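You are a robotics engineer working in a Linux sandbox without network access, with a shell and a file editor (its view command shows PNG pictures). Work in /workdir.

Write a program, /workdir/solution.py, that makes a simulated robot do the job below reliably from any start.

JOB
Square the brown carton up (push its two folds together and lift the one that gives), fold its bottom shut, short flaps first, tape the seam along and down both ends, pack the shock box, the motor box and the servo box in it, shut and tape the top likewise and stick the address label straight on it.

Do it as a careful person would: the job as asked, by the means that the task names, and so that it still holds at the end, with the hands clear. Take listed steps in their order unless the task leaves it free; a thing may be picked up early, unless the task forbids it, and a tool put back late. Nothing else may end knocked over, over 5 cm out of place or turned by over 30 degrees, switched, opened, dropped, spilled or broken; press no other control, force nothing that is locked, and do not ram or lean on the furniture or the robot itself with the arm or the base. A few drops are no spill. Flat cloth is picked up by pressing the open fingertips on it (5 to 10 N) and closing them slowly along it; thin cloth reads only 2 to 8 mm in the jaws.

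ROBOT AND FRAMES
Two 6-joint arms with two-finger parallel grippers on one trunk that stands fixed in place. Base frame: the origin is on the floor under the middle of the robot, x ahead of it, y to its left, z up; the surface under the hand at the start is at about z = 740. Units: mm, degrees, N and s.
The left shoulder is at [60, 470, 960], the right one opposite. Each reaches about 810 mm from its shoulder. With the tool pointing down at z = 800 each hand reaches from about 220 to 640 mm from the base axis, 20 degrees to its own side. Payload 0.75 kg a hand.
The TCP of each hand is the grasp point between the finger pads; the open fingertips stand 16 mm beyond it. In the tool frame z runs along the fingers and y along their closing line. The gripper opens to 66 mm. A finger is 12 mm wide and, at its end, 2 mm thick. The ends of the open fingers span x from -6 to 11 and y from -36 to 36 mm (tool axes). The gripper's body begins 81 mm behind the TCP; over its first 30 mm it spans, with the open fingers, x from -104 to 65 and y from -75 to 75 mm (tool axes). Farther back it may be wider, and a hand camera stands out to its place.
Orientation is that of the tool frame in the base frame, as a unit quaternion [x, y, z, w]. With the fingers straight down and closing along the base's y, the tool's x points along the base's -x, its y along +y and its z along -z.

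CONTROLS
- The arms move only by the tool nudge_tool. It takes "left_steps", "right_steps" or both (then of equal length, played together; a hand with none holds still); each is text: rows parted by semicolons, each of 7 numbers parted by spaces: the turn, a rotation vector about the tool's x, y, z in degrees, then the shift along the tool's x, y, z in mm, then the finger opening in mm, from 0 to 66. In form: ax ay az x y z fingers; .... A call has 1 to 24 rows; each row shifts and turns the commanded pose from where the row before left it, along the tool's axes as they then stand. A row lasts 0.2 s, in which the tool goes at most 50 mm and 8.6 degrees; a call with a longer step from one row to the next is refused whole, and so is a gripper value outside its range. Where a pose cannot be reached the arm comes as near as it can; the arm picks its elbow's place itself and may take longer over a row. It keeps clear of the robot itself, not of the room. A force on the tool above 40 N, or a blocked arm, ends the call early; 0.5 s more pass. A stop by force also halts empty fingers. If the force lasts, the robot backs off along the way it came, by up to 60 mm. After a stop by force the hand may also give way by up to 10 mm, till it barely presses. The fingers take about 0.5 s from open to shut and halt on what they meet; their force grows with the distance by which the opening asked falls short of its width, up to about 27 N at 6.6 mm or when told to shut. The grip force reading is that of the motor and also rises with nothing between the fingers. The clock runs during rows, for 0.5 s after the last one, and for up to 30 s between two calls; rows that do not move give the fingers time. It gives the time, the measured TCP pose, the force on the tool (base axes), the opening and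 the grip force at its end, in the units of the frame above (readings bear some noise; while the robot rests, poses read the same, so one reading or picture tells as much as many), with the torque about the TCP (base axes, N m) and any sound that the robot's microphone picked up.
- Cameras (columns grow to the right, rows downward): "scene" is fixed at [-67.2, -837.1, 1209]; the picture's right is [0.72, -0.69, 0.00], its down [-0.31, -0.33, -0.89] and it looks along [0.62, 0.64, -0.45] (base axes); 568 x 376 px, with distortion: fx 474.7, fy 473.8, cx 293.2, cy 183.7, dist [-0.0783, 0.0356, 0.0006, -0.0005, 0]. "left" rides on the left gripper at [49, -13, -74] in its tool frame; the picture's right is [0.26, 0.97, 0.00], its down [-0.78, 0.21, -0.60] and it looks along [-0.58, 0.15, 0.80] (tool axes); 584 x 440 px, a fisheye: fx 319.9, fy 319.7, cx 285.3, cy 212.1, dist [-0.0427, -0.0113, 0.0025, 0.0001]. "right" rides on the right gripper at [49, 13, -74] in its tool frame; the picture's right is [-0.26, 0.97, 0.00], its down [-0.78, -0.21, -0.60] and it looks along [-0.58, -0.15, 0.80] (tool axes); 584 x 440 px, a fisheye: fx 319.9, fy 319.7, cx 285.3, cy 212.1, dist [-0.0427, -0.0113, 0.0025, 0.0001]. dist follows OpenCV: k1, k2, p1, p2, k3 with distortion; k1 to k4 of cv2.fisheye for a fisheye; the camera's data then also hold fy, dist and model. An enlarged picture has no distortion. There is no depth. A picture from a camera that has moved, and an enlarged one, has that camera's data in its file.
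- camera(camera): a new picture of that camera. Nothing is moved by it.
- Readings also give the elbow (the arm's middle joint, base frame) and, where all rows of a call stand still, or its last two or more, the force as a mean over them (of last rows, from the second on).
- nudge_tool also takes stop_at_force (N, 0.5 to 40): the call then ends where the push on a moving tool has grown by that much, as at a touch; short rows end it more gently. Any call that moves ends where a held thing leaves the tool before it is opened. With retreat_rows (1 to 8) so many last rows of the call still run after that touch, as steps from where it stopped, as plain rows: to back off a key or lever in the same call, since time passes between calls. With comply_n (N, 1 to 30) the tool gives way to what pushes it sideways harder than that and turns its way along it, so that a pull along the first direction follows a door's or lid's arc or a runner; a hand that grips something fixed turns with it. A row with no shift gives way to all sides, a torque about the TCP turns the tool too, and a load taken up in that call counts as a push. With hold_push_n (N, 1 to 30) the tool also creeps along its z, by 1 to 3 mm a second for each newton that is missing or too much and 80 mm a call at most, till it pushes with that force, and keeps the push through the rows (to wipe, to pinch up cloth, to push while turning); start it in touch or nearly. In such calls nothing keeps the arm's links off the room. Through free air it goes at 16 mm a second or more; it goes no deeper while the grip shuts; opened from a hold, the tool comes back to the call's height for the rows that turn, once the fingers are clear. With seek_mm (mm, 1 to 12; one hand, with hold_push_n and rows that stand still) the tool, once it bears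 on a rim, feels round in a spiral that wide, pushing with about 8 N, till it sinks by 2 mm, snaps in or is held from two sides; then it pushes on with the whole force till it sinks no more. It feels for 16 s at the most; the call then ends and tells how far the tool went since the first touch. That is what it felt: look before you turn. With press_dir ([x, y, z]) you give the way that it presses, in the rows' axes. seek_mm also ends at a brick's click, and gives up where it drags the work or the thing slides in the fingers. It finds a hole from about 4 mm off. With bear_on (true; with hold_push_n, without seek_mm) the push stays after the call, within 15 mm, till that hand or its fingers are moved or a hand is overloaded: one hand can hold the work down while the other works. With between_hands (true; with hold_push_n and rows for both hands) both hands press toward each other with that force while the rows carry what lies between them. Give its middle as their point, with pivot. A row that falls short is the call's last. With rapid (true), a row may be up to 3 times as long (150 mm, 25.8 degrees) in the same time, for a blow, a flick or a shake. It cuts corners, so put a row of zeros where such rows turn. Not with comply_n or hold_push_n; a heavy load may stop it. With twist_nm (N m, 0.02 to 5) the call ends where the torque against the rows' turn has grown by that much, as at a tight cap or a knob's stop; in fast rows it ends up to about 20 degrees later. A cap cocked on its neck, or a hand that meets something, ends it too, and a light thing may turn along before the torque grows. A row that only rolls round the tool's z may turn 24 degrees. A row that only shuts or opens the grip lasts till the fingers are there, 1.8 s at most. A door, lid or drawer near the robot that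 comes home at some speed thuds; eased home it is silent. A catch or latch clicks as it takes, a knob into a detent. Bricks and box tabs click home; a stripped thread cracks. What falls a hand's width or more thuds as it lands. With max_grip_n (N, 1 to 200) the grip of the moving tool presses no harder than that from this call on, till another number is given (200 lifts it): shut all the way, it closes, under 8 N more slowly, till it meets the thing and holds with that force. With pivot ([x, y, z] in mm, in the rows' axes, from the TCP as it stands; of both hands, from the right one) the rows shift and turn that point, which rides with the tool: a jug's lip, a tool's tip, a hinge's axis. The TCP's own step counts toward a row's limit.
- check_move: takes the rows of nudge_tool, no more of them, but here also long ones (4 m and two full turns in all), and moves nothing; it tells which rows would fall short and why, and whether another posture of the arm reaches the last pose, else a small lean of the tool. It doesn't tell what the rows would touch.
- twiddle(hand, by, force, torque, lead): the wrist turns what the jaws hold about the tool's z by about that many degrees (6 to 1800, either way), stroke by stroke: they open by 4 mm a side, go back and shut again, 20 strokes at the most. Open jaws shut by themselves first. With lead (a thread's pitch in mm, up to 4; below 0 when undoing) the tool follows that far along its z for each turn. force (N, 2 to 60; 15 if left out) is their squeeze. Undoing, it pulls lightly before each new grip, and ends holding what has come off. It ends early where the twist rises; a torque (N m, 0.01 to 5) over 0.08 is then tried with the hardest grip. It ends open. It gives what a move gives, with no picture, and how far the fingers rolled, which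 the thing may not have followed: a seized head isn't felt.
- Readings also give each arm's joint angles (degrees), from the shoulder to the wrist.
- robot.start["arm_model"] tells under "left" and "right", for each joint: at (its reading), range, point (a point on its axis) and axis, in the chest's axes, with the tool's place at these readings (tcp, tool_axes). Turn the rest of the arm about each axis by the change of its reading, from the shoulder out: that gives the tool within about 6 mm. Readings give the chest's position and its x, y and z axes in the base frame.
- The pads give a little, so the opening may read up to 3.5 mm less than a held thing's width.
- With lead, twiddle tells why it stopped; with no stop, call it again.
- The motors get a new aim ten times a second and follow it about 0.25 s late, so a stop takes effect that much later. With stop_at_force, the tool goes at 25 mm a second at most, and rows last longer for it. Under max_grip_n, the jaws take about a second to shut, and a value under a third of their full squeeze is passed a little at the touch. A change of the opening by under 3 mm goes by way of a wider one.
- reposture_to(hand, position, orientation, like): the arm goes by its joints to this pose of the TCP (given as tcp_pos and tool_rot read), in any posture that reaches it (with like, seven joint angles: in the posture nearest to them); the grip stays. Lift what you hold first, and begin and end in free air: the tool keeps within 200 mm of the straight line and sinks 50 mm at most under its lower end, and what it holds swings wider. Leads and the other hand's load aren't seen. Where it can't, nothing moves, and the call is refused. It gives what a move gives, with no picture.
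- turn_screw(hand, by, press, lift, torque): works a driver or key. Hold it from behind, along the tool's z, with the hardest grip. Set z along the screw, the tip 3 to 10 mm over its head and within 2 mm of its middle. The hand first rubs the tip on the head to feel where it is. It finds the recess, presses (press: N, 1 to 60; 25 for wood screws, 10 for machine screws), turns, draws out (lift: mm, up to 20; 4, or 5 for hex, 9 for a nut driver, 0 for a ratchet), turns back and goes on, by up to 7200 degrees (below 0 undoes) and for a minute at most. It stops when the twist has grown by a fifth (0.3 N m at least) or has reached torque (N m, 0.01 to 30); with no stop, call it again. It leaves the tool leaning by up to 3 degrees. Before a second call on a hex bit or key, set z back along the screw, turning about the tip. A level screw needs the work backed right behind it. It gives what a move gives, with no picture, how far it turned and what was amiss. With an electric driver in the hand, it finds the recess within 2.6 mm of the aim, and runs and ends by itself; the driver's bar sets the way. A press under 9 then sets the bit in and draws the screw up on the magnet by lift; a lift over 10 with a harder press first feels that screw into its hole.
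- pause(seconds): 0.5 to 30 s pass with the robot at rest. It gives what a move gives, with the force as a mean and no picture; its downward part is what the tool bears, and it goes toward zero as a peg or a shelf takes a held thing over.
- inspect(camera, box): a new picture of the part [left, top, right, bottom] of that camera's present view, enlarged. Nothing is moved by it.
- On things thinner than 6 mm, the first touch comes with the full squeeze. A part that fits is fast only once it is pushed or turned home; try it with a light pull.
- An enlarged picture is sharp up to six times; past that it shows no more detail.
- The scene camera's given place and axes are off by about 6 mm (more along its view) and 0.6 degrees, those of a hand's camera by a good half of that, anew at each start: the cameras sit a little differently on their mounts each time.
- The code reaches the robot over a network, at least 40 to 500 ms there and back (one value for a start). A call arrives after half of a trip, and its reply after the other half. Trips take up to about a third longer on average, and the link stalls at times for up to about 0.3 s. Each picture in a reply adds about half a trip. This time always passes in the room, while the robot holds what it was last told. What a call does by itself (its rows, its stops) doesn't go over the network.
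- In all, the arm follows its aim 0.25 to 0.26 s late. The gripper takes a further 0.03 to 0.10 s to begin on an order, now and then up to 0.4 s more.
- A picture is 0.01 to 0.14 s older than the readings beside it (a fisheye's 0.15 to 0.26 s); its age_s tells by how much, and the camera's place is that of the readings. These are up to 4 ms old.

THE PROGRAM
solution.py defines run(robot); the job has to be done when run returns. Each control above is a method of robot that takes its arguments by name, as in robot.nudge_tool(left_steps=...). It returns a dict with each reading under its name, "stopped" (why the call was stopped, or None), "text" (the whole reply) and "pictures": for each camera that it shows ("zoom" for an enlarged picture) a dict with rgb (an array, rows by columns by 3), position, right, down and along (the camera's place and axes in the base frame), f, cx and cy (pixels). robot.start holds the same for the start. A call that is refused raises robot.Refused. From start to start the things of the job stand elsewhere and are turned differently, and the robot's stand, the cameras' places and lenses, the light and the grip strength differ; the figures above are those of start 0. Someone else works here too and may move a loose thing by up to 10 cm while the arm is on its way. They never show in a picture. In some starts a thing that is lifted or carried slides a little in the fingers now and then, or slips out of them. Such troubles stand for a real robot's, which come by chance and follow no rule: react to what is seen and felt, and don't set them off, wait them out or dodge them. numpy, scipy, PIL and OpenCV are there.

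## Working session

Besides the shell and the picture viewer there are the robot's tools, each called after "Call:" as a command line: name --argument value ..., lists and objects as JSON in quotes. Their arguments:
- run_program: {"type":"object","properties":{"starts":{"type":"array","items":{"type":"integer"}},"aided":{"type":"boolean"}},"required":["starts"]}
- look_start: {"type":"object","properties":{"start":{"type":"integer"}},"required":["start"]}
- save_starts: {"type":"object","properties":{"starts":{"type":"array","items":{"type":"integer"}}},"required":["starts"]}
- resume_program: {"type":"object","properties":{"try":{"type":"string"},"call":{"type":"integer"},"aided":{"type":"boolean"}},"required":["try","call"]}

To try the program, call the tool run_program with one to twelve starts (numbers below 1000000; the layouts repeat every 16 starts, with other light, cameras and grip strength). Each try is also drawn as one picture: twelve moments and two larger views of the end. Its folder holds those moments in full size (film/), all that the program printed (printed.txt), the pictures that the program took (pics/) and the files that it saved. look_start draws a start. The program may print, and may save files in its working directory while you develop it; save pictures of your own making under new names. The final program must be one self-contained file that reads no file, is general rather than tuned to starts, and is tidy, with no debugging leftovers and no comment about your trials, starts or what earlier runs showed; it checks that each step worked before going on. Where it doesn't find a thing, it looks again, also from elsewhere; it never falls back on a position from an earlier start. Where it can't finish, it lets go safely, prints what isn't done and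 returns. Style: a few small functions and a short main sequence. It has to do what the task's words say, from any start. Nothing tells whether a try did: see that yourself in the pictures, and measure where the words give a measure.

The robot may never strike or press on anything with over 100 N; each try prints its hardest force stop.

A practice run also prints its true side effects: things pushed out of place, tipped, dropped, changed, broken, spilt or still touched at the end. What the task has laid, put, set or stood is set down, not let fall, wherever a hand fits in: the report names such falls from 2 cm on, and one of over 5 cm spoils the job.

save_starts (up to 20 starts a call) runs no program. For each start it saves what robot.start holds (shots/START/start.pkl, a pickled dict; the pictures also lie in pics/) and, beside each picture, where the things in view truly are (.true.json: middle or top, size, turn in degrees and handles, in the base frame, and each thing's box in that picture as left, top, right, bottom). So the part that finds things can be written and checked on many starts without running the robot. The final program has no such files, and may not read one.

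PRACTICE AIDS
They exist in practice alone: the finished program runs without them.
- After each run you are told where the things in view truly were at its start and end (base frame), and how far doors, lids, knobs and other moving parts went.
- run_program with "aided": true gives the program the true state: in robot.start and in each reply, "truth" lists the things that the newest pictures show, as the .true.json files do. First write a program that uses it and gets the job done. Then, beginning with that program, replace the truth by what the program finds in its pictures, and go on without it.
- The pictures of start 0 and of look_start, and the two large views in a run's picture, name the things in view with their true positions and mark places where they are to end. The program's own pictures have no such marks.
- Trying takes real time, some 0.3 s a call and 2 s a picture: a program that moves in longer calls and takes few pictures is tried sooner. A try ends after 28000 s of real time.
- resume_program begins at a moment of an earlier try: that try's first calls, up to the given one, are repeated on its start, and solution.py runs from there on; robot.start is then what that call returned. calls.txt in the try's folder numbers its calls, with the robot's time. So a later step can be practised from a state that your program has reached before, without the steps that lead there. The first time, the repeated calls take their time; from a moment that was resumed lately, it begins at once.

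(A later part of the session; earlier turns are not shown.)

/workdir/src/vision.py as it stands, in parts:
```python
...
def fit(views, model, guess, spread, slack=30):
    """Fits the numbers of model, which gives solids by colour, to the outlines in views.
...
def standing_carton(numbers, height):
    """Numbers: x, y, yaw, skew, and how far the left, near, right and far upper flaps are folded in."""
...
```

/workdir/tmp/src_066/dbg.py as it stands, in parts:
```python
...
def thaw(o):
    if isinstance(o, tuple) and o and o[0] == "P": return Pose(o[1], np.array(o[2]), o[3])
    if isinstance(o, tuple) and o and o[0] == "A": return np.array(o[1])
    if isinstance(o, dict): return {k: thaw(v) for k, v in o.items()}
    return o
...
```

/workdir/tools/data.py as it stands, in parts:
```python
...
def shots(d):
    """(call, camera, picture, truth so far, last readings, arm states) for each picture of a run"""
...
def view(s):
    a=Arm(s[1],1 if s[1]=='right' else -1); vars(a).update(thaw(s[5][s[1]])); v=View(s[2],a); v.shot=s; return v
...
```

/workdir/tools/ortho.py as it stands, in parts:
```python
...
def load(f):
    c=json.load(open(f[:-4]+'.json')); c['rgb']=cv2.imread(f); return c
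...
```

```bash
cd /workdir; python3 tools/v.py 71:3207 t 30 90 | grep -E "find_flat|find_gun" | cut -c1-100 | sed 's/fit //; s/find:673//'; python3 tools/v.py 71:3209 t 285 400 | grep -E "locate|find_box| x " | cut -c1-130 | sed 's/fit //'; ONLY='pack|take_box|let_go' python3 tools/v.py 71:3209 m 286 300 | cut -c1-130
```

```text
34 find_flat:552 survey:655 [ 531.7 -313.1 48.6] q0.33
34 find_flat:552 survey:657 [ 511.7 -329.6 43.9] q0.95
34 find_gun:557 survey:657 [ 354. -578.9 -3.3] q0.89
34 find_gun:557 survey:657 [ 353.2 -578.7 176.7] q0.36
39 find_flat:552  [ 511.8 -329.3 43.7] q0.87
47 find_flat:552  [ 470.6 -305.9 46.3] q0.88
55 find_flat:552  [ 469.2 -302.6 45.3] q0.86
63 find_flat:552  [ 328.7 -372.5 72.3] q0.89
72 find_flat:552  [ 449.2 -297. 17.9] q0.90
86 find_flat:552  [ 416.3 -301.6 -5.8] q0.90
285 locate:693 pack:1223 [ 369.8 -213.7 122. -1.9 -43.9 -11.2 -45. -65.1] q0.88 true [ 368. -209.] 122 @285
291 find_box:570 find:673 [333.5 55.8 -90.6] q0.89
291 find_box:570 find:673 [333.5 55.8 -90.6] q0.89
291 find_box:570 find:673 [333.5 55.8 -90.6] q0.89
305 locate:693 [ 369.6 -213.7 122. -1.9 -44. -10.9 -45.8 -65.4] q0.88 true [ 368. -209.] 122 @305
312 locate:693 pack:1223 [ 369.6 -213.5 121.9 -1.9 -43.7 -10.9 -45.8 -65.4] q0.87 true [ 368. -209.] 122 @312
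318 find_box:570 find:673 [304.8 -27.5 -90.2] q0.90
318 find_box:570 find:673 [304.8 -27.5 -90.2] q0.90
318 find_box:570 find:673 [304.8 -27.5 -90.2] q0.90
324 x pack:1229 stopped in row 20 (right hand): the force on the tool passed its limit at 48 N (the readings are from after the st
337 locate:693 [ 374.4 -270. 124.6 -6.6 -25.7 -3.4 -30.7 -32.7] q0.06 true [ 419. -405.] 113 @337
341 locate:693 [ 420.9 -411. 113.6 -2. -8.9 -10.4 -46. -66.8] q0.86 true [ 419. -405.] 113 @341
341 locate:693 [ 420.9 -411. 113.6 -2. -8.9 -10.4 -46. -66.8] q0.86 true [ 419. -405.] 113 @341
341 locate:693 [ 420.9 -411. 113.6 -2. -8.9 -10.4 -46. -66.8] q0.86 true [ 419. -405.] 113 @341
351 locate:693 pack:1223 [ 420.7 -410.9 113.8 -2.4 -8.4 -11.8 -44.6 -64.9] q0.88 true [ 419. -405.] 113 @351
357 find_box:570 find:673 [236. 102. 78.] q0.00
357 find_box:570 find:673 [236. 102. 138.] q0.00
357 find_box:570 find:673 [236. 102. 18.] q0.00
360 find_box:570 find:673 [ 418.8 -251.5 33.3] q0.57
360 find_box:570 find:673 [ 418.8 -251.5 33.4] q0.57
360 find_box:570 find:673 [ 418.8 -251.4 33.2] q0.57
362 x take_box:1176 pack:1225 stopped in row 7 (right hand): the force on the tool passed its limit at 44 N (the readings are from
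374 locate:693 [ 423.4 -424.5 106.4 -1.9 2.4 -10.7 -45.5 -65.2] q0.86 true [ 422. -418.] 106 @374
382 find_box:570 find:673 [ 413.6 -247.7 30.3] q0.37
382 find_box:570 find:673 [ 413.6 -247.7 30.3] q0.37
382 find_box:570 find:673 [ 413.6 -247.7 30.3] q0.37
385 find_box:570 find:673 [ 418.7 -255.9 31.4] q0.48
385 find_box:570 find:673 [ 418.7 -255.9 31.4] q0.48
385 find_box:570 find:673 [ 418.7 -255.9 31.4] q0.48
388 find_box:570 find:673 [ 414.7 -250.7 37.2] q0.30
388 find_box:570 find:673 [ 414.7 -250.7 37.3] q0.30
286 858s travel:291 park:707 L[ 353 285 1029] e[0.4 0.1 0.7] a0 g66.1 f[ 4 -2 0]
287 860s travel:291 park:707 L[ 340 380 1020] e[0.8 0.7 1.8] a0 g66.1 f[4 0 2]
288 866s travel:291 find:671 R[371 -81 981] e[-3.9 -1.7 -0.2] a0 g65.7 f[-5 -6 -3]
289 869s travel:291 find:671 R[291 9 961] e[-4.4 -1.3 -0.9] a0 g65.7 f[-4 -8 -2]
292 874s travel:291 take_box:1175 R[333 48 844] e[-0.5 -3.4 0.7] a1 g59.8 f[0 0 2]
293 877s take_box:1176 R[334 64 755] e[-2.6 -3.4 0.1] a1 g59.8 f[-4 -7 2]
294 879s take_box:1177 R[334 64 755] e[-2.8 -1. 0.2] a0 g0.0 f[-1 -2 2]
295 881s let_go:715 L[ 340 380 1020] e[-0.8 1.3 0.9] a0 g66.1 f[2 0 0]
296 885s let_go:717 L[ 326 387 1202] e[ 0. 1.9 -0.1] a1 g66.1 f[-2 1 -3]
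298 888s let_go:715 R[334 64 755] e[-3. -0.7 -1.9] a0 g12.1 f[ 0 -1 1]
299 892s let_go:717 R[334 61 910] e[-1.5 -4.2 -3.6] a0 g12.1 f[-1 -1 -3]
```

```bash
cd /workdir; ONLY='find|shows' python3 tools/v.py 71:3209 c 280 362 3 0.6
```

```text
6 pictures
```

View /workdir/tmp/m.jpg

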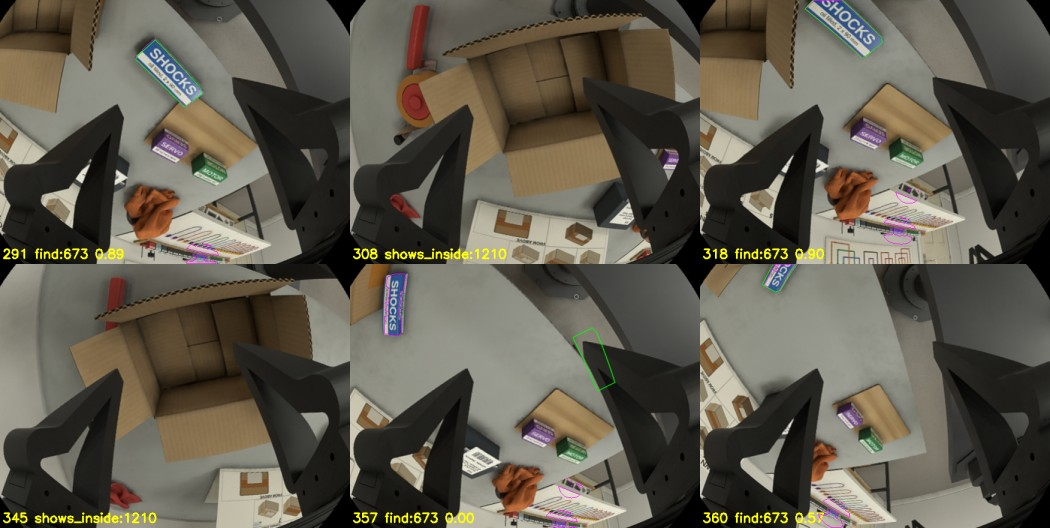

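```bash
cd /workdir; sed -n '1229p' runs/071_start3209/solution.py | cut -c1-80; python3 tools/v.py 71:3209 m 319 333 | cut -c1-130; python3 - <<'E'
import pickle
log,notes=pickle.load(open('/workdir/runs/071_start3209/log.pkl','rb'))
for e in log:
    if 319<=e[0]<=324: print(e[0],[round(a) for a in e[3]['right_joint angles']])
E
python3 tools/v.py 71:3215 t 519 680 | grep -E "find_label|stick_label:12[56]" | cut -c1-110;  python3 tools/v.py 71:3215 m 545 556 | cut -c1-130; ONLY='find|stick_label:1261' python3 tools/v.py 71:3215 c 540 630 4 0.6
```

```text
    bench.move({arm: way}, 12, 4)
319 945s travel:291 take_box:1175 R[305 -26 845] e[0.9 0.9 2.2] a0 g60.1 f[0 1 2]
320 948s take_box:1176 R[305 -19 755] e[-1.5 -3.1 -1.3] a1 g60.1 f[-3 -5 2]
321 950s take_box:1177 R[305 -19 755] e[-0.6 -1.1 -1.7] a0 g40.2 f[-2 -4 3]
322 952s take_box:1179 R[305 -24 815] e[ 0.2 -2.6 -4.8] a1 g40.2 f[ 1 1 -5]
323 956s pack:1228 R[ 376 -209 955] e[-0.8 1.7 0.8] a1 g40.2 f[5 6 0]
324 961s pack:1229 R[ 408 -260 761] e[ 9.3 11.5 57.8] a4 g40.2 f[-1 0 1]
326 964s let_go:715 L[ 338 382 1021] e[-1.1 1.5 2.2] a0 g66.1 f[ 3 -1 1]
327 968s let_go:717 L[ 324 389 1204] e[-0.5 2.4 3.3] a1 g66.1 f[-1 0 -3]
329 971s set_down:303 R[ 417 -249 813] e[2.9 2. 6.4] a1 g40.2 f[0 1 7]
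330 974s let_go:715 R[ 417 -249 813] e[2.6 3.6 6.7] a1 g51.9 f[0 1 0]
331 978s let_go:717 R[ 407 -244 997] e[-0.6 0.1 4.1] a1 g52.2 f[ 0 1 -4]
333 986s travel:291 locate:690 L[ 337 43 1117] e[-0.3 1.4 0.5] a0 g66.1 f[0 0 2] R[ 409 -438 1064] e[ 0.5 -1.7 0. ] a0 g66.1 f[0 1
319 [60, 35, 0, 77, 3, 66, -30]
320 [61, 44, 0, 79, 3, 54, -30]
321 [61, 44, 0, 79, 3, 54, -30]
322 [60, 38, 0, 79, 3, 61, -31]
323 [40, 10, 0, 94, 0, 72, 8]
324 [38, 22, 0, 107, -18, 47, 18]
523 fit find_label:563 find:673 [614.9 -84.1 -1.6] q0.54
526 fit find_label:563 find:673 [640.8 291.7 -89.7] q0.72
527 x travel:291 stick_label:1256 left hand out of reach, approached as far as the arm can: row 18 (row 18: th
544 fit find_label:563 find:673 [656.5 354.3 -89.8] q0.61
554 fit stick_label:1261 [-15.9 16. -12. 20. 30. ] q0.11
575 fit find_label:563 stick_label:1272 [ 506.4 -125.7 47.5] q0.14
590 fit find_label:563 find:673 [660.7 442.6 -90.4] q0.23
593 fit find_label:563 find:673 [661.2 323.8 -89.4] q0.76
603 fit stick_label:1261 [-12.1 2.1 5.8 25.7 30. ] q0.03
624 fit find_label:563 stick_label:1272 [ 506.4 -126.6 48.5] q0.14
639 fit find_label:563 find:673 [661.9 439.1 -90.2] q0.22
642 fit find_label:563 find:673 [681. 301.1 -0.3] q0.75
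652 fit stick_label:1261 [-15.5 16.2 -12.5 20. 30. ] q0.11
673 fit find_label:563 stick_label:1272 [ 504.8 -125.4 49.6] q0.15
545 1705s travel:291 stick_label:1256 L[707 444 950] e[ 0.2 1.3 -2.1] a1 g39.9 f[-9 -2 2]
546 1706s travel:291 stick_label:1256 L[656 454 915] e[-0.1 2. -1.9] a1 g39.9 f[-5 -2 1]
547 1708s stick_label:1257 L[656 439 815] e[-1.3 -0.6 -1.5] a1 g39.9 f[-8 -2 3]
548 1715s stick_label:1258 L[656 389 929] e[-2.6 -0.4 -7.1] a1 g0.0 f[ 3 1 -3]
549 1717s stick_label:1258 L[656 389 965] e[-0.7 0. -4.7] a0 g0.0 f[ 1 0 -3]
550 1723s travel:291 stick_label:1259 L[615 -30 967] e[-4.2 -1.3 -3.9] a1 g0.0 f[-6 4 1]
551 1728s travel:291 stick_label:1259 L[ 359 -225 968] e[-3.9 -0.5 -4.1] a1 g0.0 f[-3 8 2]
552 1734s travel:291 stick_label:1260 R[ 433 -353 1054] e[-1.1 -0.8 -1.9] a1 g65.5 f[-6 0 -2]
555 1742s stick_label:1263 L[ 353 -208 853] e[-2.2 0.3 -3.4] a1 g0.0 f[-2 6 3]
556 1748s travel:291 stick_label:1264 R[ 407 -336 933] e[ 0.5 -0.4 1.2] a0 g29.5 f[6 0 0]
5 pictures
```

```bash
cd /workdir; cat > tools/t3.py <<'E'
import sys; sys.path.insert(0,'tools')
from data import *
import multiprocessing as mp
def one(d):
    if not os.path.exists(d+'/log.pkl'): return ''
    log,notes=pickle.load(open(d+'/log.pkl','rb')); S=shots(d); line=''
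    for c,k,w,o in notes:
        if k=='fit' and 'spread_far' in ' '.join(w):
            V=[view(s) for s in S if 0<=c-s[0]<2 and s[1] in('left','right')]; g=thaw([s for s in S if s[0]==c][0][5]['g']); C=g['carton']
            line+=f" {d[-4:]} {o[0][7]:.0f}"
            for a in(-15,-28):
                n,q=fit(V,lambda n:standing_carton(n,101),[*C.p[:2],C.yaw,0,*g['flaps'][:3],a],(30,30,15,4,15,15,15,15),60); line+=f"/{n[7]:.0f}q{q*100:.0f}"
    return line
print(''.join(mp.Pool(2).map(one,sorted(glob.glob('runs/071_*')+glob.glob('runs/066_*')))))
E
python3 tools/t3.py; ALL=1 python3 tools/amb2.py 66 | sed 's/top[^|]*//g'
```

```text
 1602 -63/-63q79/-63q79 1606 -65/-65q86/-65q86 1609 0/0q87/0q87 1609 -67/-67q87/-67q87 1610 -63/-63q79/-63q79 1611 -60/-60q85/-60q85 1613 -63/-63q86/-63q86 3201 -66/-66q84/-66q84 3205 -91/-0q86/-0q86 3207 -66/-66q79/-66q79 3208 -94/-1q82/-1q82 3208 1/1q78/1q78 3208 1/1q78/1q78 3208 1/1q78/1q78 3208 -100/1q78/1q78 3208 1/1q78/1q78 3208 -117/1q78/1q78 3208 1/1q78/1q78 3208 1/1q78/1q78 3208 1/1q78/1q78 3208 -57/-57q87/-57q87 3209 -65/-65q87/-65q87 3212 -57/-57q80/-57q80 3213 -63/-63q85/-63q85 3215 -64/-5q35/-64q82
1602 174 H171 | l 76 75 72 65 67 55 5 2 | r 16 15 15 17 14 14 4 1 
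1602 435 H101 | l 63 63 58 53 51 48 41 35 | r 36 34 30 31 33 33 32 33 
1603 267 H171 | l 5 75 82 78 77 56 3 1 | r 36 32 18 16 19 17 6 1 
1606 173 H171 | l 76 74 69 66 65 51 6 1 | r 32 32 33 33 37 18 2 1 
1606 430 H101 | l 60 58 54 46 44 41 37 34 | r 31 32 30 32 33 35 32 35 
1609 235 H171 | l 78 76 72 72 70 64 14 1 | r 39 37 36 36 40 43 15 1 
1609 522 H101 | l 65 63 59 53 47 44 44 34 | r 38 38 32 34 33 31 33 32 
1610 216 H171 | l 72 70 68 66 64 52 3 1 | r 14 15 15 15 12 12 5 2 
1610 480 H101 | l 54 50 47 45 41 39 37 32 | r 33 33 36 37 39 41 43 42 
1611 176 H171 | l 2 15 70 67 63 60 40 5 | r 42 43 42 31 15 8 4 6 
1611 244 H171 | l 74 69 66 61 64 61 38 3 | r 43 43 44 43 34 12 5 4 
1611 472 H101 | l 55 53 51 47 44 42 41 36 | r 38 34 37 37 37 35 37 37 
1613 175 H171 | l 7 60 71 67 64 54 5 1 | r 15 13 14 13 18 22 12 2 
1613 242 H171 | l 74 68 64 63 64 52 7 0 | r 14 13 13 14 15 18 12 3 
1613 497 H101 | l 60 57 54 48 46 42 39 30 | r 31 31 27 30 34 34 33 32 
```

```bash
cd /workdir; ls; wc -l src/*.py; cat src/core.py
```

```text
pics
runs
shots
solution.py
src
start0
tmp
tools
   309 src/core.py
    67 src/dbg.py
     4 src/e1.py
    31 src/e1_025.py
    39 src/e1_026.py
    14 src/e1_027.py
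    22 src/e1_031.py
    30 src/e1_033.py
    16 src/e1_034.py
    25 src/e1_037.py
    29 src/e1_038.py
    26 src/e1_039.py
    19 src/e1_041.py
    19 src/e1_042.py
    18 src/e1_043.py
    69 src/e1_044.py
    69 src/e1_046.py
    66 src/e1_047.py
    58 src/e1_048.py
    67 src/e1_050.py
    19 src/e2.py
    25 src/e_sq.py
   733 src/job.py
   167 src/lib0.py
   275 src/vision.py
    78 src/vision_0.py
  2294 total
import contextlib
import functools

import cv2
import numpy as np
from scipy.optimize import least_squares
from scipy.spatial.transform import Rotation

X, Y, Z = np.eye(3)
TABLE = 740.0


class Failed(Exception):
    """A step of the job could not be done."""


def require(condition, complaint):
    if not condition:
        raise Failed(complaint)


# ---------------------------------------------------------------- geometry

def sin(deg):
    return np.sin(np.radians(deg))


def cos(deg):
    return np.cos(np.radians(deg))


def unit(v):
    return np.asarray(v, float) / np.linalg.norm(v)


def heading(v):
    return np.degrees(np.arctan2(v[1], v[0]))


def wrap(deg, period=360):
    return (deg + period / 2) % period - period / 2


def turn(axis, deg=1.0):
    return Rotation.from_rotvec(np.asarray(axis, float) * deg, degrees=True).as_matrix()


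def rotvec(R):
    return Rotation.from_matrix(R).as_rotvec(degrees=True)


def axes(z, x):
    """The orientation with its z along z and its x as near to x as can be."""
    z = unit(z)
    y = unit(np.cross(z, x))
    return np.column_stack([np.cross(y, z), y, z])


def pointing(azimuth, tilt=0.0, roll=0.0):
    """Fingers raised by tilt from straight down toward azimuth; without roll the camera is below."""
    return turn(Z, azimuth) @ turn(Y, 180 - tilt) @ turn(Z, roll)


class Pose:
    """A place p with axes R. For a hand, p lies between the fingertips and gap is their opening."""

    def __init__(self, p=(0, 0, 0), R=np.eye(3), gap=None):
        self.p, self.R, self.gap = np.array(p, float), R, gap

    def __matmul__(self, other):
        return Pose(self.at(other.p), self.R @ other.R, other.gap)

    def __add__(self, shift):
        return Pose(self.p + shift, self.R, self.gap)

    def at(self, points):
        return np.asarray(points, float) @ self.R.T + self.p

    def inverse(self):
        return Pose(-self.p @ self.R, self.R.T)

    def opened(self, gap):
        return Pose(self.p, self.R, gap)

    def toward(self, other, part):
        R = self.R @ turn(rotvec(self.R.T @ other.R), part)
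        return Pose(self.p + (other.p - self.p) * part, R, other.gap)

    def rows_to(self, other, speed, spin):
        return max(np.linalg.norm(other.p - self.p) / speed, np.linalg.norm(rotvec(self.R.T @ other.R)) / spin)

    @property
    def yaw(self):
        return heading(self.R[:, 0])


def placed(x, y, yaw, z=TABLE):
    return Pose((x, y, z), turn(Z, yaw))


# ---------------------------------------------------------------- arms

class Arm:
    """One arm's kinematics, and the commands that make up for its soft joints."""

    UPPER, FORE, HAND = np.array([59.55, 0, 300]), 300.0, np.array([3, 0, 216.0])
    TIP = np.array([3, 0, 16.0])
    FLANGE = np.column_stack([-Z, Y, X])
    LIMITS = np.array([[-175, -104, 30, -165, -105, -175], [175, 70, 178, 165, 126, 175]])
    STIFFNESS = np.array([1.1, 6.0, 4.0, 1.2, 1.1, 0.2])    # N m per degree

    def __init__(self, name, side):
        self.name = name
        self.shoulder = np.array([60, -470 * side, 960.0])
        self.signs = np.array([side, 1, 1, side, 1, side])
        self.drag = np.zeros(6)
        self.push = np.zeros(3)
        self.point = np.zeros(3)    # where the push acts, in the hand's axes
        self.offsets = np.zeros(6)    # true joint angles less their readings
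        self.mount = Pose()    # where the camera truly sits, seen from where it is said to
        self.goal = self.sent = self.tcp = self.pose = self.joints = self.angles = self.force = None

    def forward(self, joints):
        q = joints * self.signs
        upper = turn(Z, q[0]) @ turn(Y, q[1])
        fore = upper @ turn(Y, q[2] - 90)
        R = fore @ Rotation.from_euler("XYX", q[3:], degrees=True).as_matrix() @ self.FLANGE
        return Pose(self.shoulder + upper @ self.UPPER + fore[:, 0] * self.FORE + R @ self.HAND, R)

    def correction(self, angles):
        """Takes a pose on the hand from where it is read, at these joint readings, to where it is."""
        return self.forward(angles + self.offsets) @ self.forward(angles).inverse()

    def wrist(self, pose):
        return pose.at(-self.HAND) - self.shoulder

    def stretch(self, pose):
        return np.linalg.norm(self.wrist(pose))

    def postures(self, pose):
        """The two sets of joint angles that reach pose."""
        w, upper = self.wrist(pose), np.linalg.norm(self.UPPER)
        d = min(np.linalg.norm(w), upper + self.FORE - 0.01)
        bend = np.degrees(np.arccos((d * d - upper ** 2 - self.FORE ** 2) / (2 * upper * self.FORE)))
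        rise = np.degrees(np.arcsin(unit(w)[2]) + np.arcsin(self.FORE * sin(bend) / d))
        crook = np.degrees(np.arcsin(self.UPPER[0] / upper))
        arm = [heading(w), 90 - rise - crook, bend + crook]
        fore = turn(Z, arm[0]) @ turn(Y, bend - rise)
        a, b, c = Rotation.from_matrix(fore.T @ pose.R @ self.FLANGE.T).as_euler("XYX", degrees=True)
        return [np.r_[arm, a, b, c] * self.signs, np.r_[arm, wrap(a + 180), -b, wrap(c + 180)] * self.signs]

    def follow(self, pose, joints):
        """The joint angles for pose that continue from joints."""
        return min((joints + wrap(q - joints) for q in self.postures(pose)), key=lambda q: abs(q - joints).max())

    def margin(self, joints):
        low, high = self.LIMITS + self.offsets
        return min((joints - low).min(), (high - joints).min())

    def room(self, path, joints):
        """How far the joints stay from their ends along path, starting from joints."""
        least = self.margin(joints)
        for a, b in zip(path, path[1:]):
            for part in (0.25, 0.5, 0.75, 1):
                joints = self.follow(a.toward(b, part), joints)
                least = min(least, self.margin(joints))
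        return least

    def ease(self, path):
        """How many degrees path stays from the joints' ends and from a straight wrist."""
        bent = min(self.postures(pose)[0][4] for pose in path)
        folded = min(map(self.stretch, path)) / 5 - 27
        return min(bent / 2 + 4, folded, max(self.room(path, q) for q in self.postures(path[0])))

    def way_to(self, path):
        """Poses that lead to path[0] by turning the joints evenly, without the hand dipping on the way."""
        start = self.joints
        end = max(self.postures(path[0]), key=lambda q: min(self.room(path, q), 4))
        count = 1 + int(max(abs(end - start).max() / 7, np.linalg.norm(path[0].p - self.goal.p) / 33))
        way = []
        for part in np.arange(1, count) / count:
            q = start + (end - start) * part
            for _ in range(3):
                pose = self.forward(q)
                dip = self.goal.toward(path[0], part).p[2] - pose.p[2]
                q[:3] = self.postures(pose + Z * max(dip, 0) * 0.7)[0][:3]
            way.append(self.forward(q).opened(path[0].gap))
        return way + [path[0]]

    def command(self, pose, push):
        """What to send so that the hand comes to pose against sag and friction, pushing with push."""
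        q = self.follow(pose, self.joints)
        self.drag = np.clip(self.drag + (q - self.joints) / 0.2, -1, 1)
        self.joints, self.goal, self.push = q, pose, push
        out = np.hypot(*self.wrist(pose)[:2]) / 400
        friction = np.array([0.15, 0.2 + 0.42 * out, 0.3, 0.18, 0.22, 0.05])
        sag = np.array([0, 0.25 + 0.67 * out, 0.35, 0, 0, 0])
        if push.any():
            here = self.forward(q).at(self.point)
            levers = np.array([self.forward(q + d).at(self.point) - here for d in np.eye(6) * np.degrees(0.001)])
            q = q + levers @ push / self.STIFFNESS
        q = q + friction * self.drag - sag - self.offsets
        beyond = max(q[1] + 0.5 - self.LIMITS[1, 1], 0)    # the elbow does what the shoulder cannot
        return self.forward(q + beyond * np.array([0, -1, 1.7, 0, 0, 0])).opened(pose.gap)

    def row(self, pose, push):
        """One row of nudge_tool."""
        to = self.command(pose, push) @ Pose(-self.TIP)
        to = self.sent.toward(to, 1 / max(1, self.sent.rows_to(to, 49.5, 8.5)))
        step, self.sent = self.sent.inverse() @ to, to
        return " ".join(f"{v:.4f}" for v in (*rotvec(step.R), *step.p, pose.gap))

    def read(self, reply):
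        self.tcp = Pose(reply[self.name + "_tcp_pos"], Rotation.from_quat(reply[self.name + "_tool_rot"]).as_matrix())
        self.angles = np.delete(reply[self.name + "_joint angles"], 2)
        self.pose = self.correction(self.angles) @ self.tcp @ Pose(self.TIP, gap=reply[self.name + "_grip_width"])
        self.force = np.array(reply[self.name + "_force"])
        self.joints = self.follow(self.goal or self.pose, self.angles + self.offsets)

    def rest(self, gap):
        """Take the measured pose as the commanded one, as the robot does after a stop."""
        self.goal, self.sent = self.pose.opened(gap), self.tcp
        self.joints, self.push = self.follow(self.pose, self.angles + self.offsets), np.zeros(3)


class Rig:
    """Moves the two arms along paths of fingertip poses."""

    def __init__(self, robot):
        self.robot, self.sounds = robot, ""
        self.arms = self.left, self.right = Arm("left", -1), Arm("right", 1)
        self.wait(0.5)
        for arm in self.arms:
            arm.rest(min(arm.pose.gap, 66))
            self.agree(arm)

    def read(self, reply):
        self.reply = reply
        self.sounds += "".join(line.partition("heard:")[2] for line in reply["text"].splitlines())
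        for arm in self.arms:
            arm.read(reply)

    def wait(self, seconds):
        self.read(self.robot.pause(seconds=seconds))

    def agree(self, arm):
        """Make the robot's commanded pose the one that further rows are reckoned from."""
        with contextlib.suppress(self.robot.Refused):
            self.robot.reposture_to(hand=arm.name, position=arm.sent.p.tolist(), like=np.insert(arm.angles, 2, 0).tolist(),
                                    orientation=Rotation.from_matrix(arm.sent.R).as_quat().tolist())

    def move(self, paths, speed=30, spin=7, push=None, build=3, **options):
        """Play the arms' paths together and build up each arm's push, at so many mm, degrees and newtons a row."""
        paths = {arm: path if isinstance(path, list) else [path] for arm, path in paths.items()}
        steps = [{arm: arm.goal for arm in paths}]
        for k in range(max(map(len, paths.values()))):
            here = steps[-1]
            there = {arm: path[min(k, len(path) - 1)] for arm, path in paths.items()}
            there = {arm: to.opened(here[arm].gap) if to.gap is None else to for arm, to in there.items()}
            count = 1 + int(max(here[arm].rows_to(there[arm], speed, spin) for arm in paths))
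            steps += [{arm: here[arm].toward(there[arm], (i + 1) / count) for arm in paths} for i in range(count)]
        for first in range(1, len(steps), 24):
            rows = {arm: [] for arm in paths}
            for k, step in enumerate(steps[first:first + 24], first):
                for arm in paths:
                    change = (push or {}).get(arm, 0) - arm.push
                    change *= min(1, max(build / (np.linalg.norm(change) + 1e-9), 1 / (len(steps) - k)))
                    rows[arm].append(arm.row(step[arm], arm.push + change))
            self.read(self.robot.nudge_tool(**{arm.name + "_steps": ";".join(rows[arm]) for arm in paths}, **options))
            self.check_reply(paths)

    def check_reply(self, moved):
        """After a stop both arms go slack: an arm that was only holding something down takes its push up again."""
        why = self.reply["stopped"]
        if why:
            holding = [(arm, arm.goal, arm.push) for arm in self.arms if arm not in moved and arm.push.any()]
            for arm in self.arms:
                arm.rest(arm.goal.gap)
            for arm, goal, push in holding:
                self.move({arm: [goal] * 3}, push={arm: push})
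            raise Failed(why)
        if "out of reach" in self.reply["text"]:
            for arm in moved:
                arm.rest(arm.goal.gap)
                arm.row(arm.goal, arm.push)
                self.agree(arm)
            raise Failed("a hand cannot reach its place")

    def travel(self, paths, speed=38, spin=7.5, push=None):
        """Bring each arm to the first pose of its path, in the posture from which the rest is easiest."""
        self.move({arm: arm.way_to(path) for arm, path in paths.items()}, speed, spin, push)

    def grip(self, arm, gap, **options):
        self.move({arm: [arm.goal.opened(gap)] * 2}, push={arm: arm.push}, **options)

    def set_down(self, arm, lowest, step=6):
        """Lower the hand till it lags behind or bears on something."""
        def lag():
            return arm.pose.p[2] - arm.goal.p[2] + arm.force[2] / 4

        lags = [lag() + 3]
        while lags[-1] < min(lags) + 4.5 and arm.goal.p[2] > lowest:
            self.move({arm: [arm.goal + Z * -step] * 3}, push={arm: arm.push})
            lags.append(lag())

    def check_hold(self, arm, least, most, thing):
        require(least < arm.pose.gap < most, f"the {arm.name} hand does not hold the {thing}")
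```

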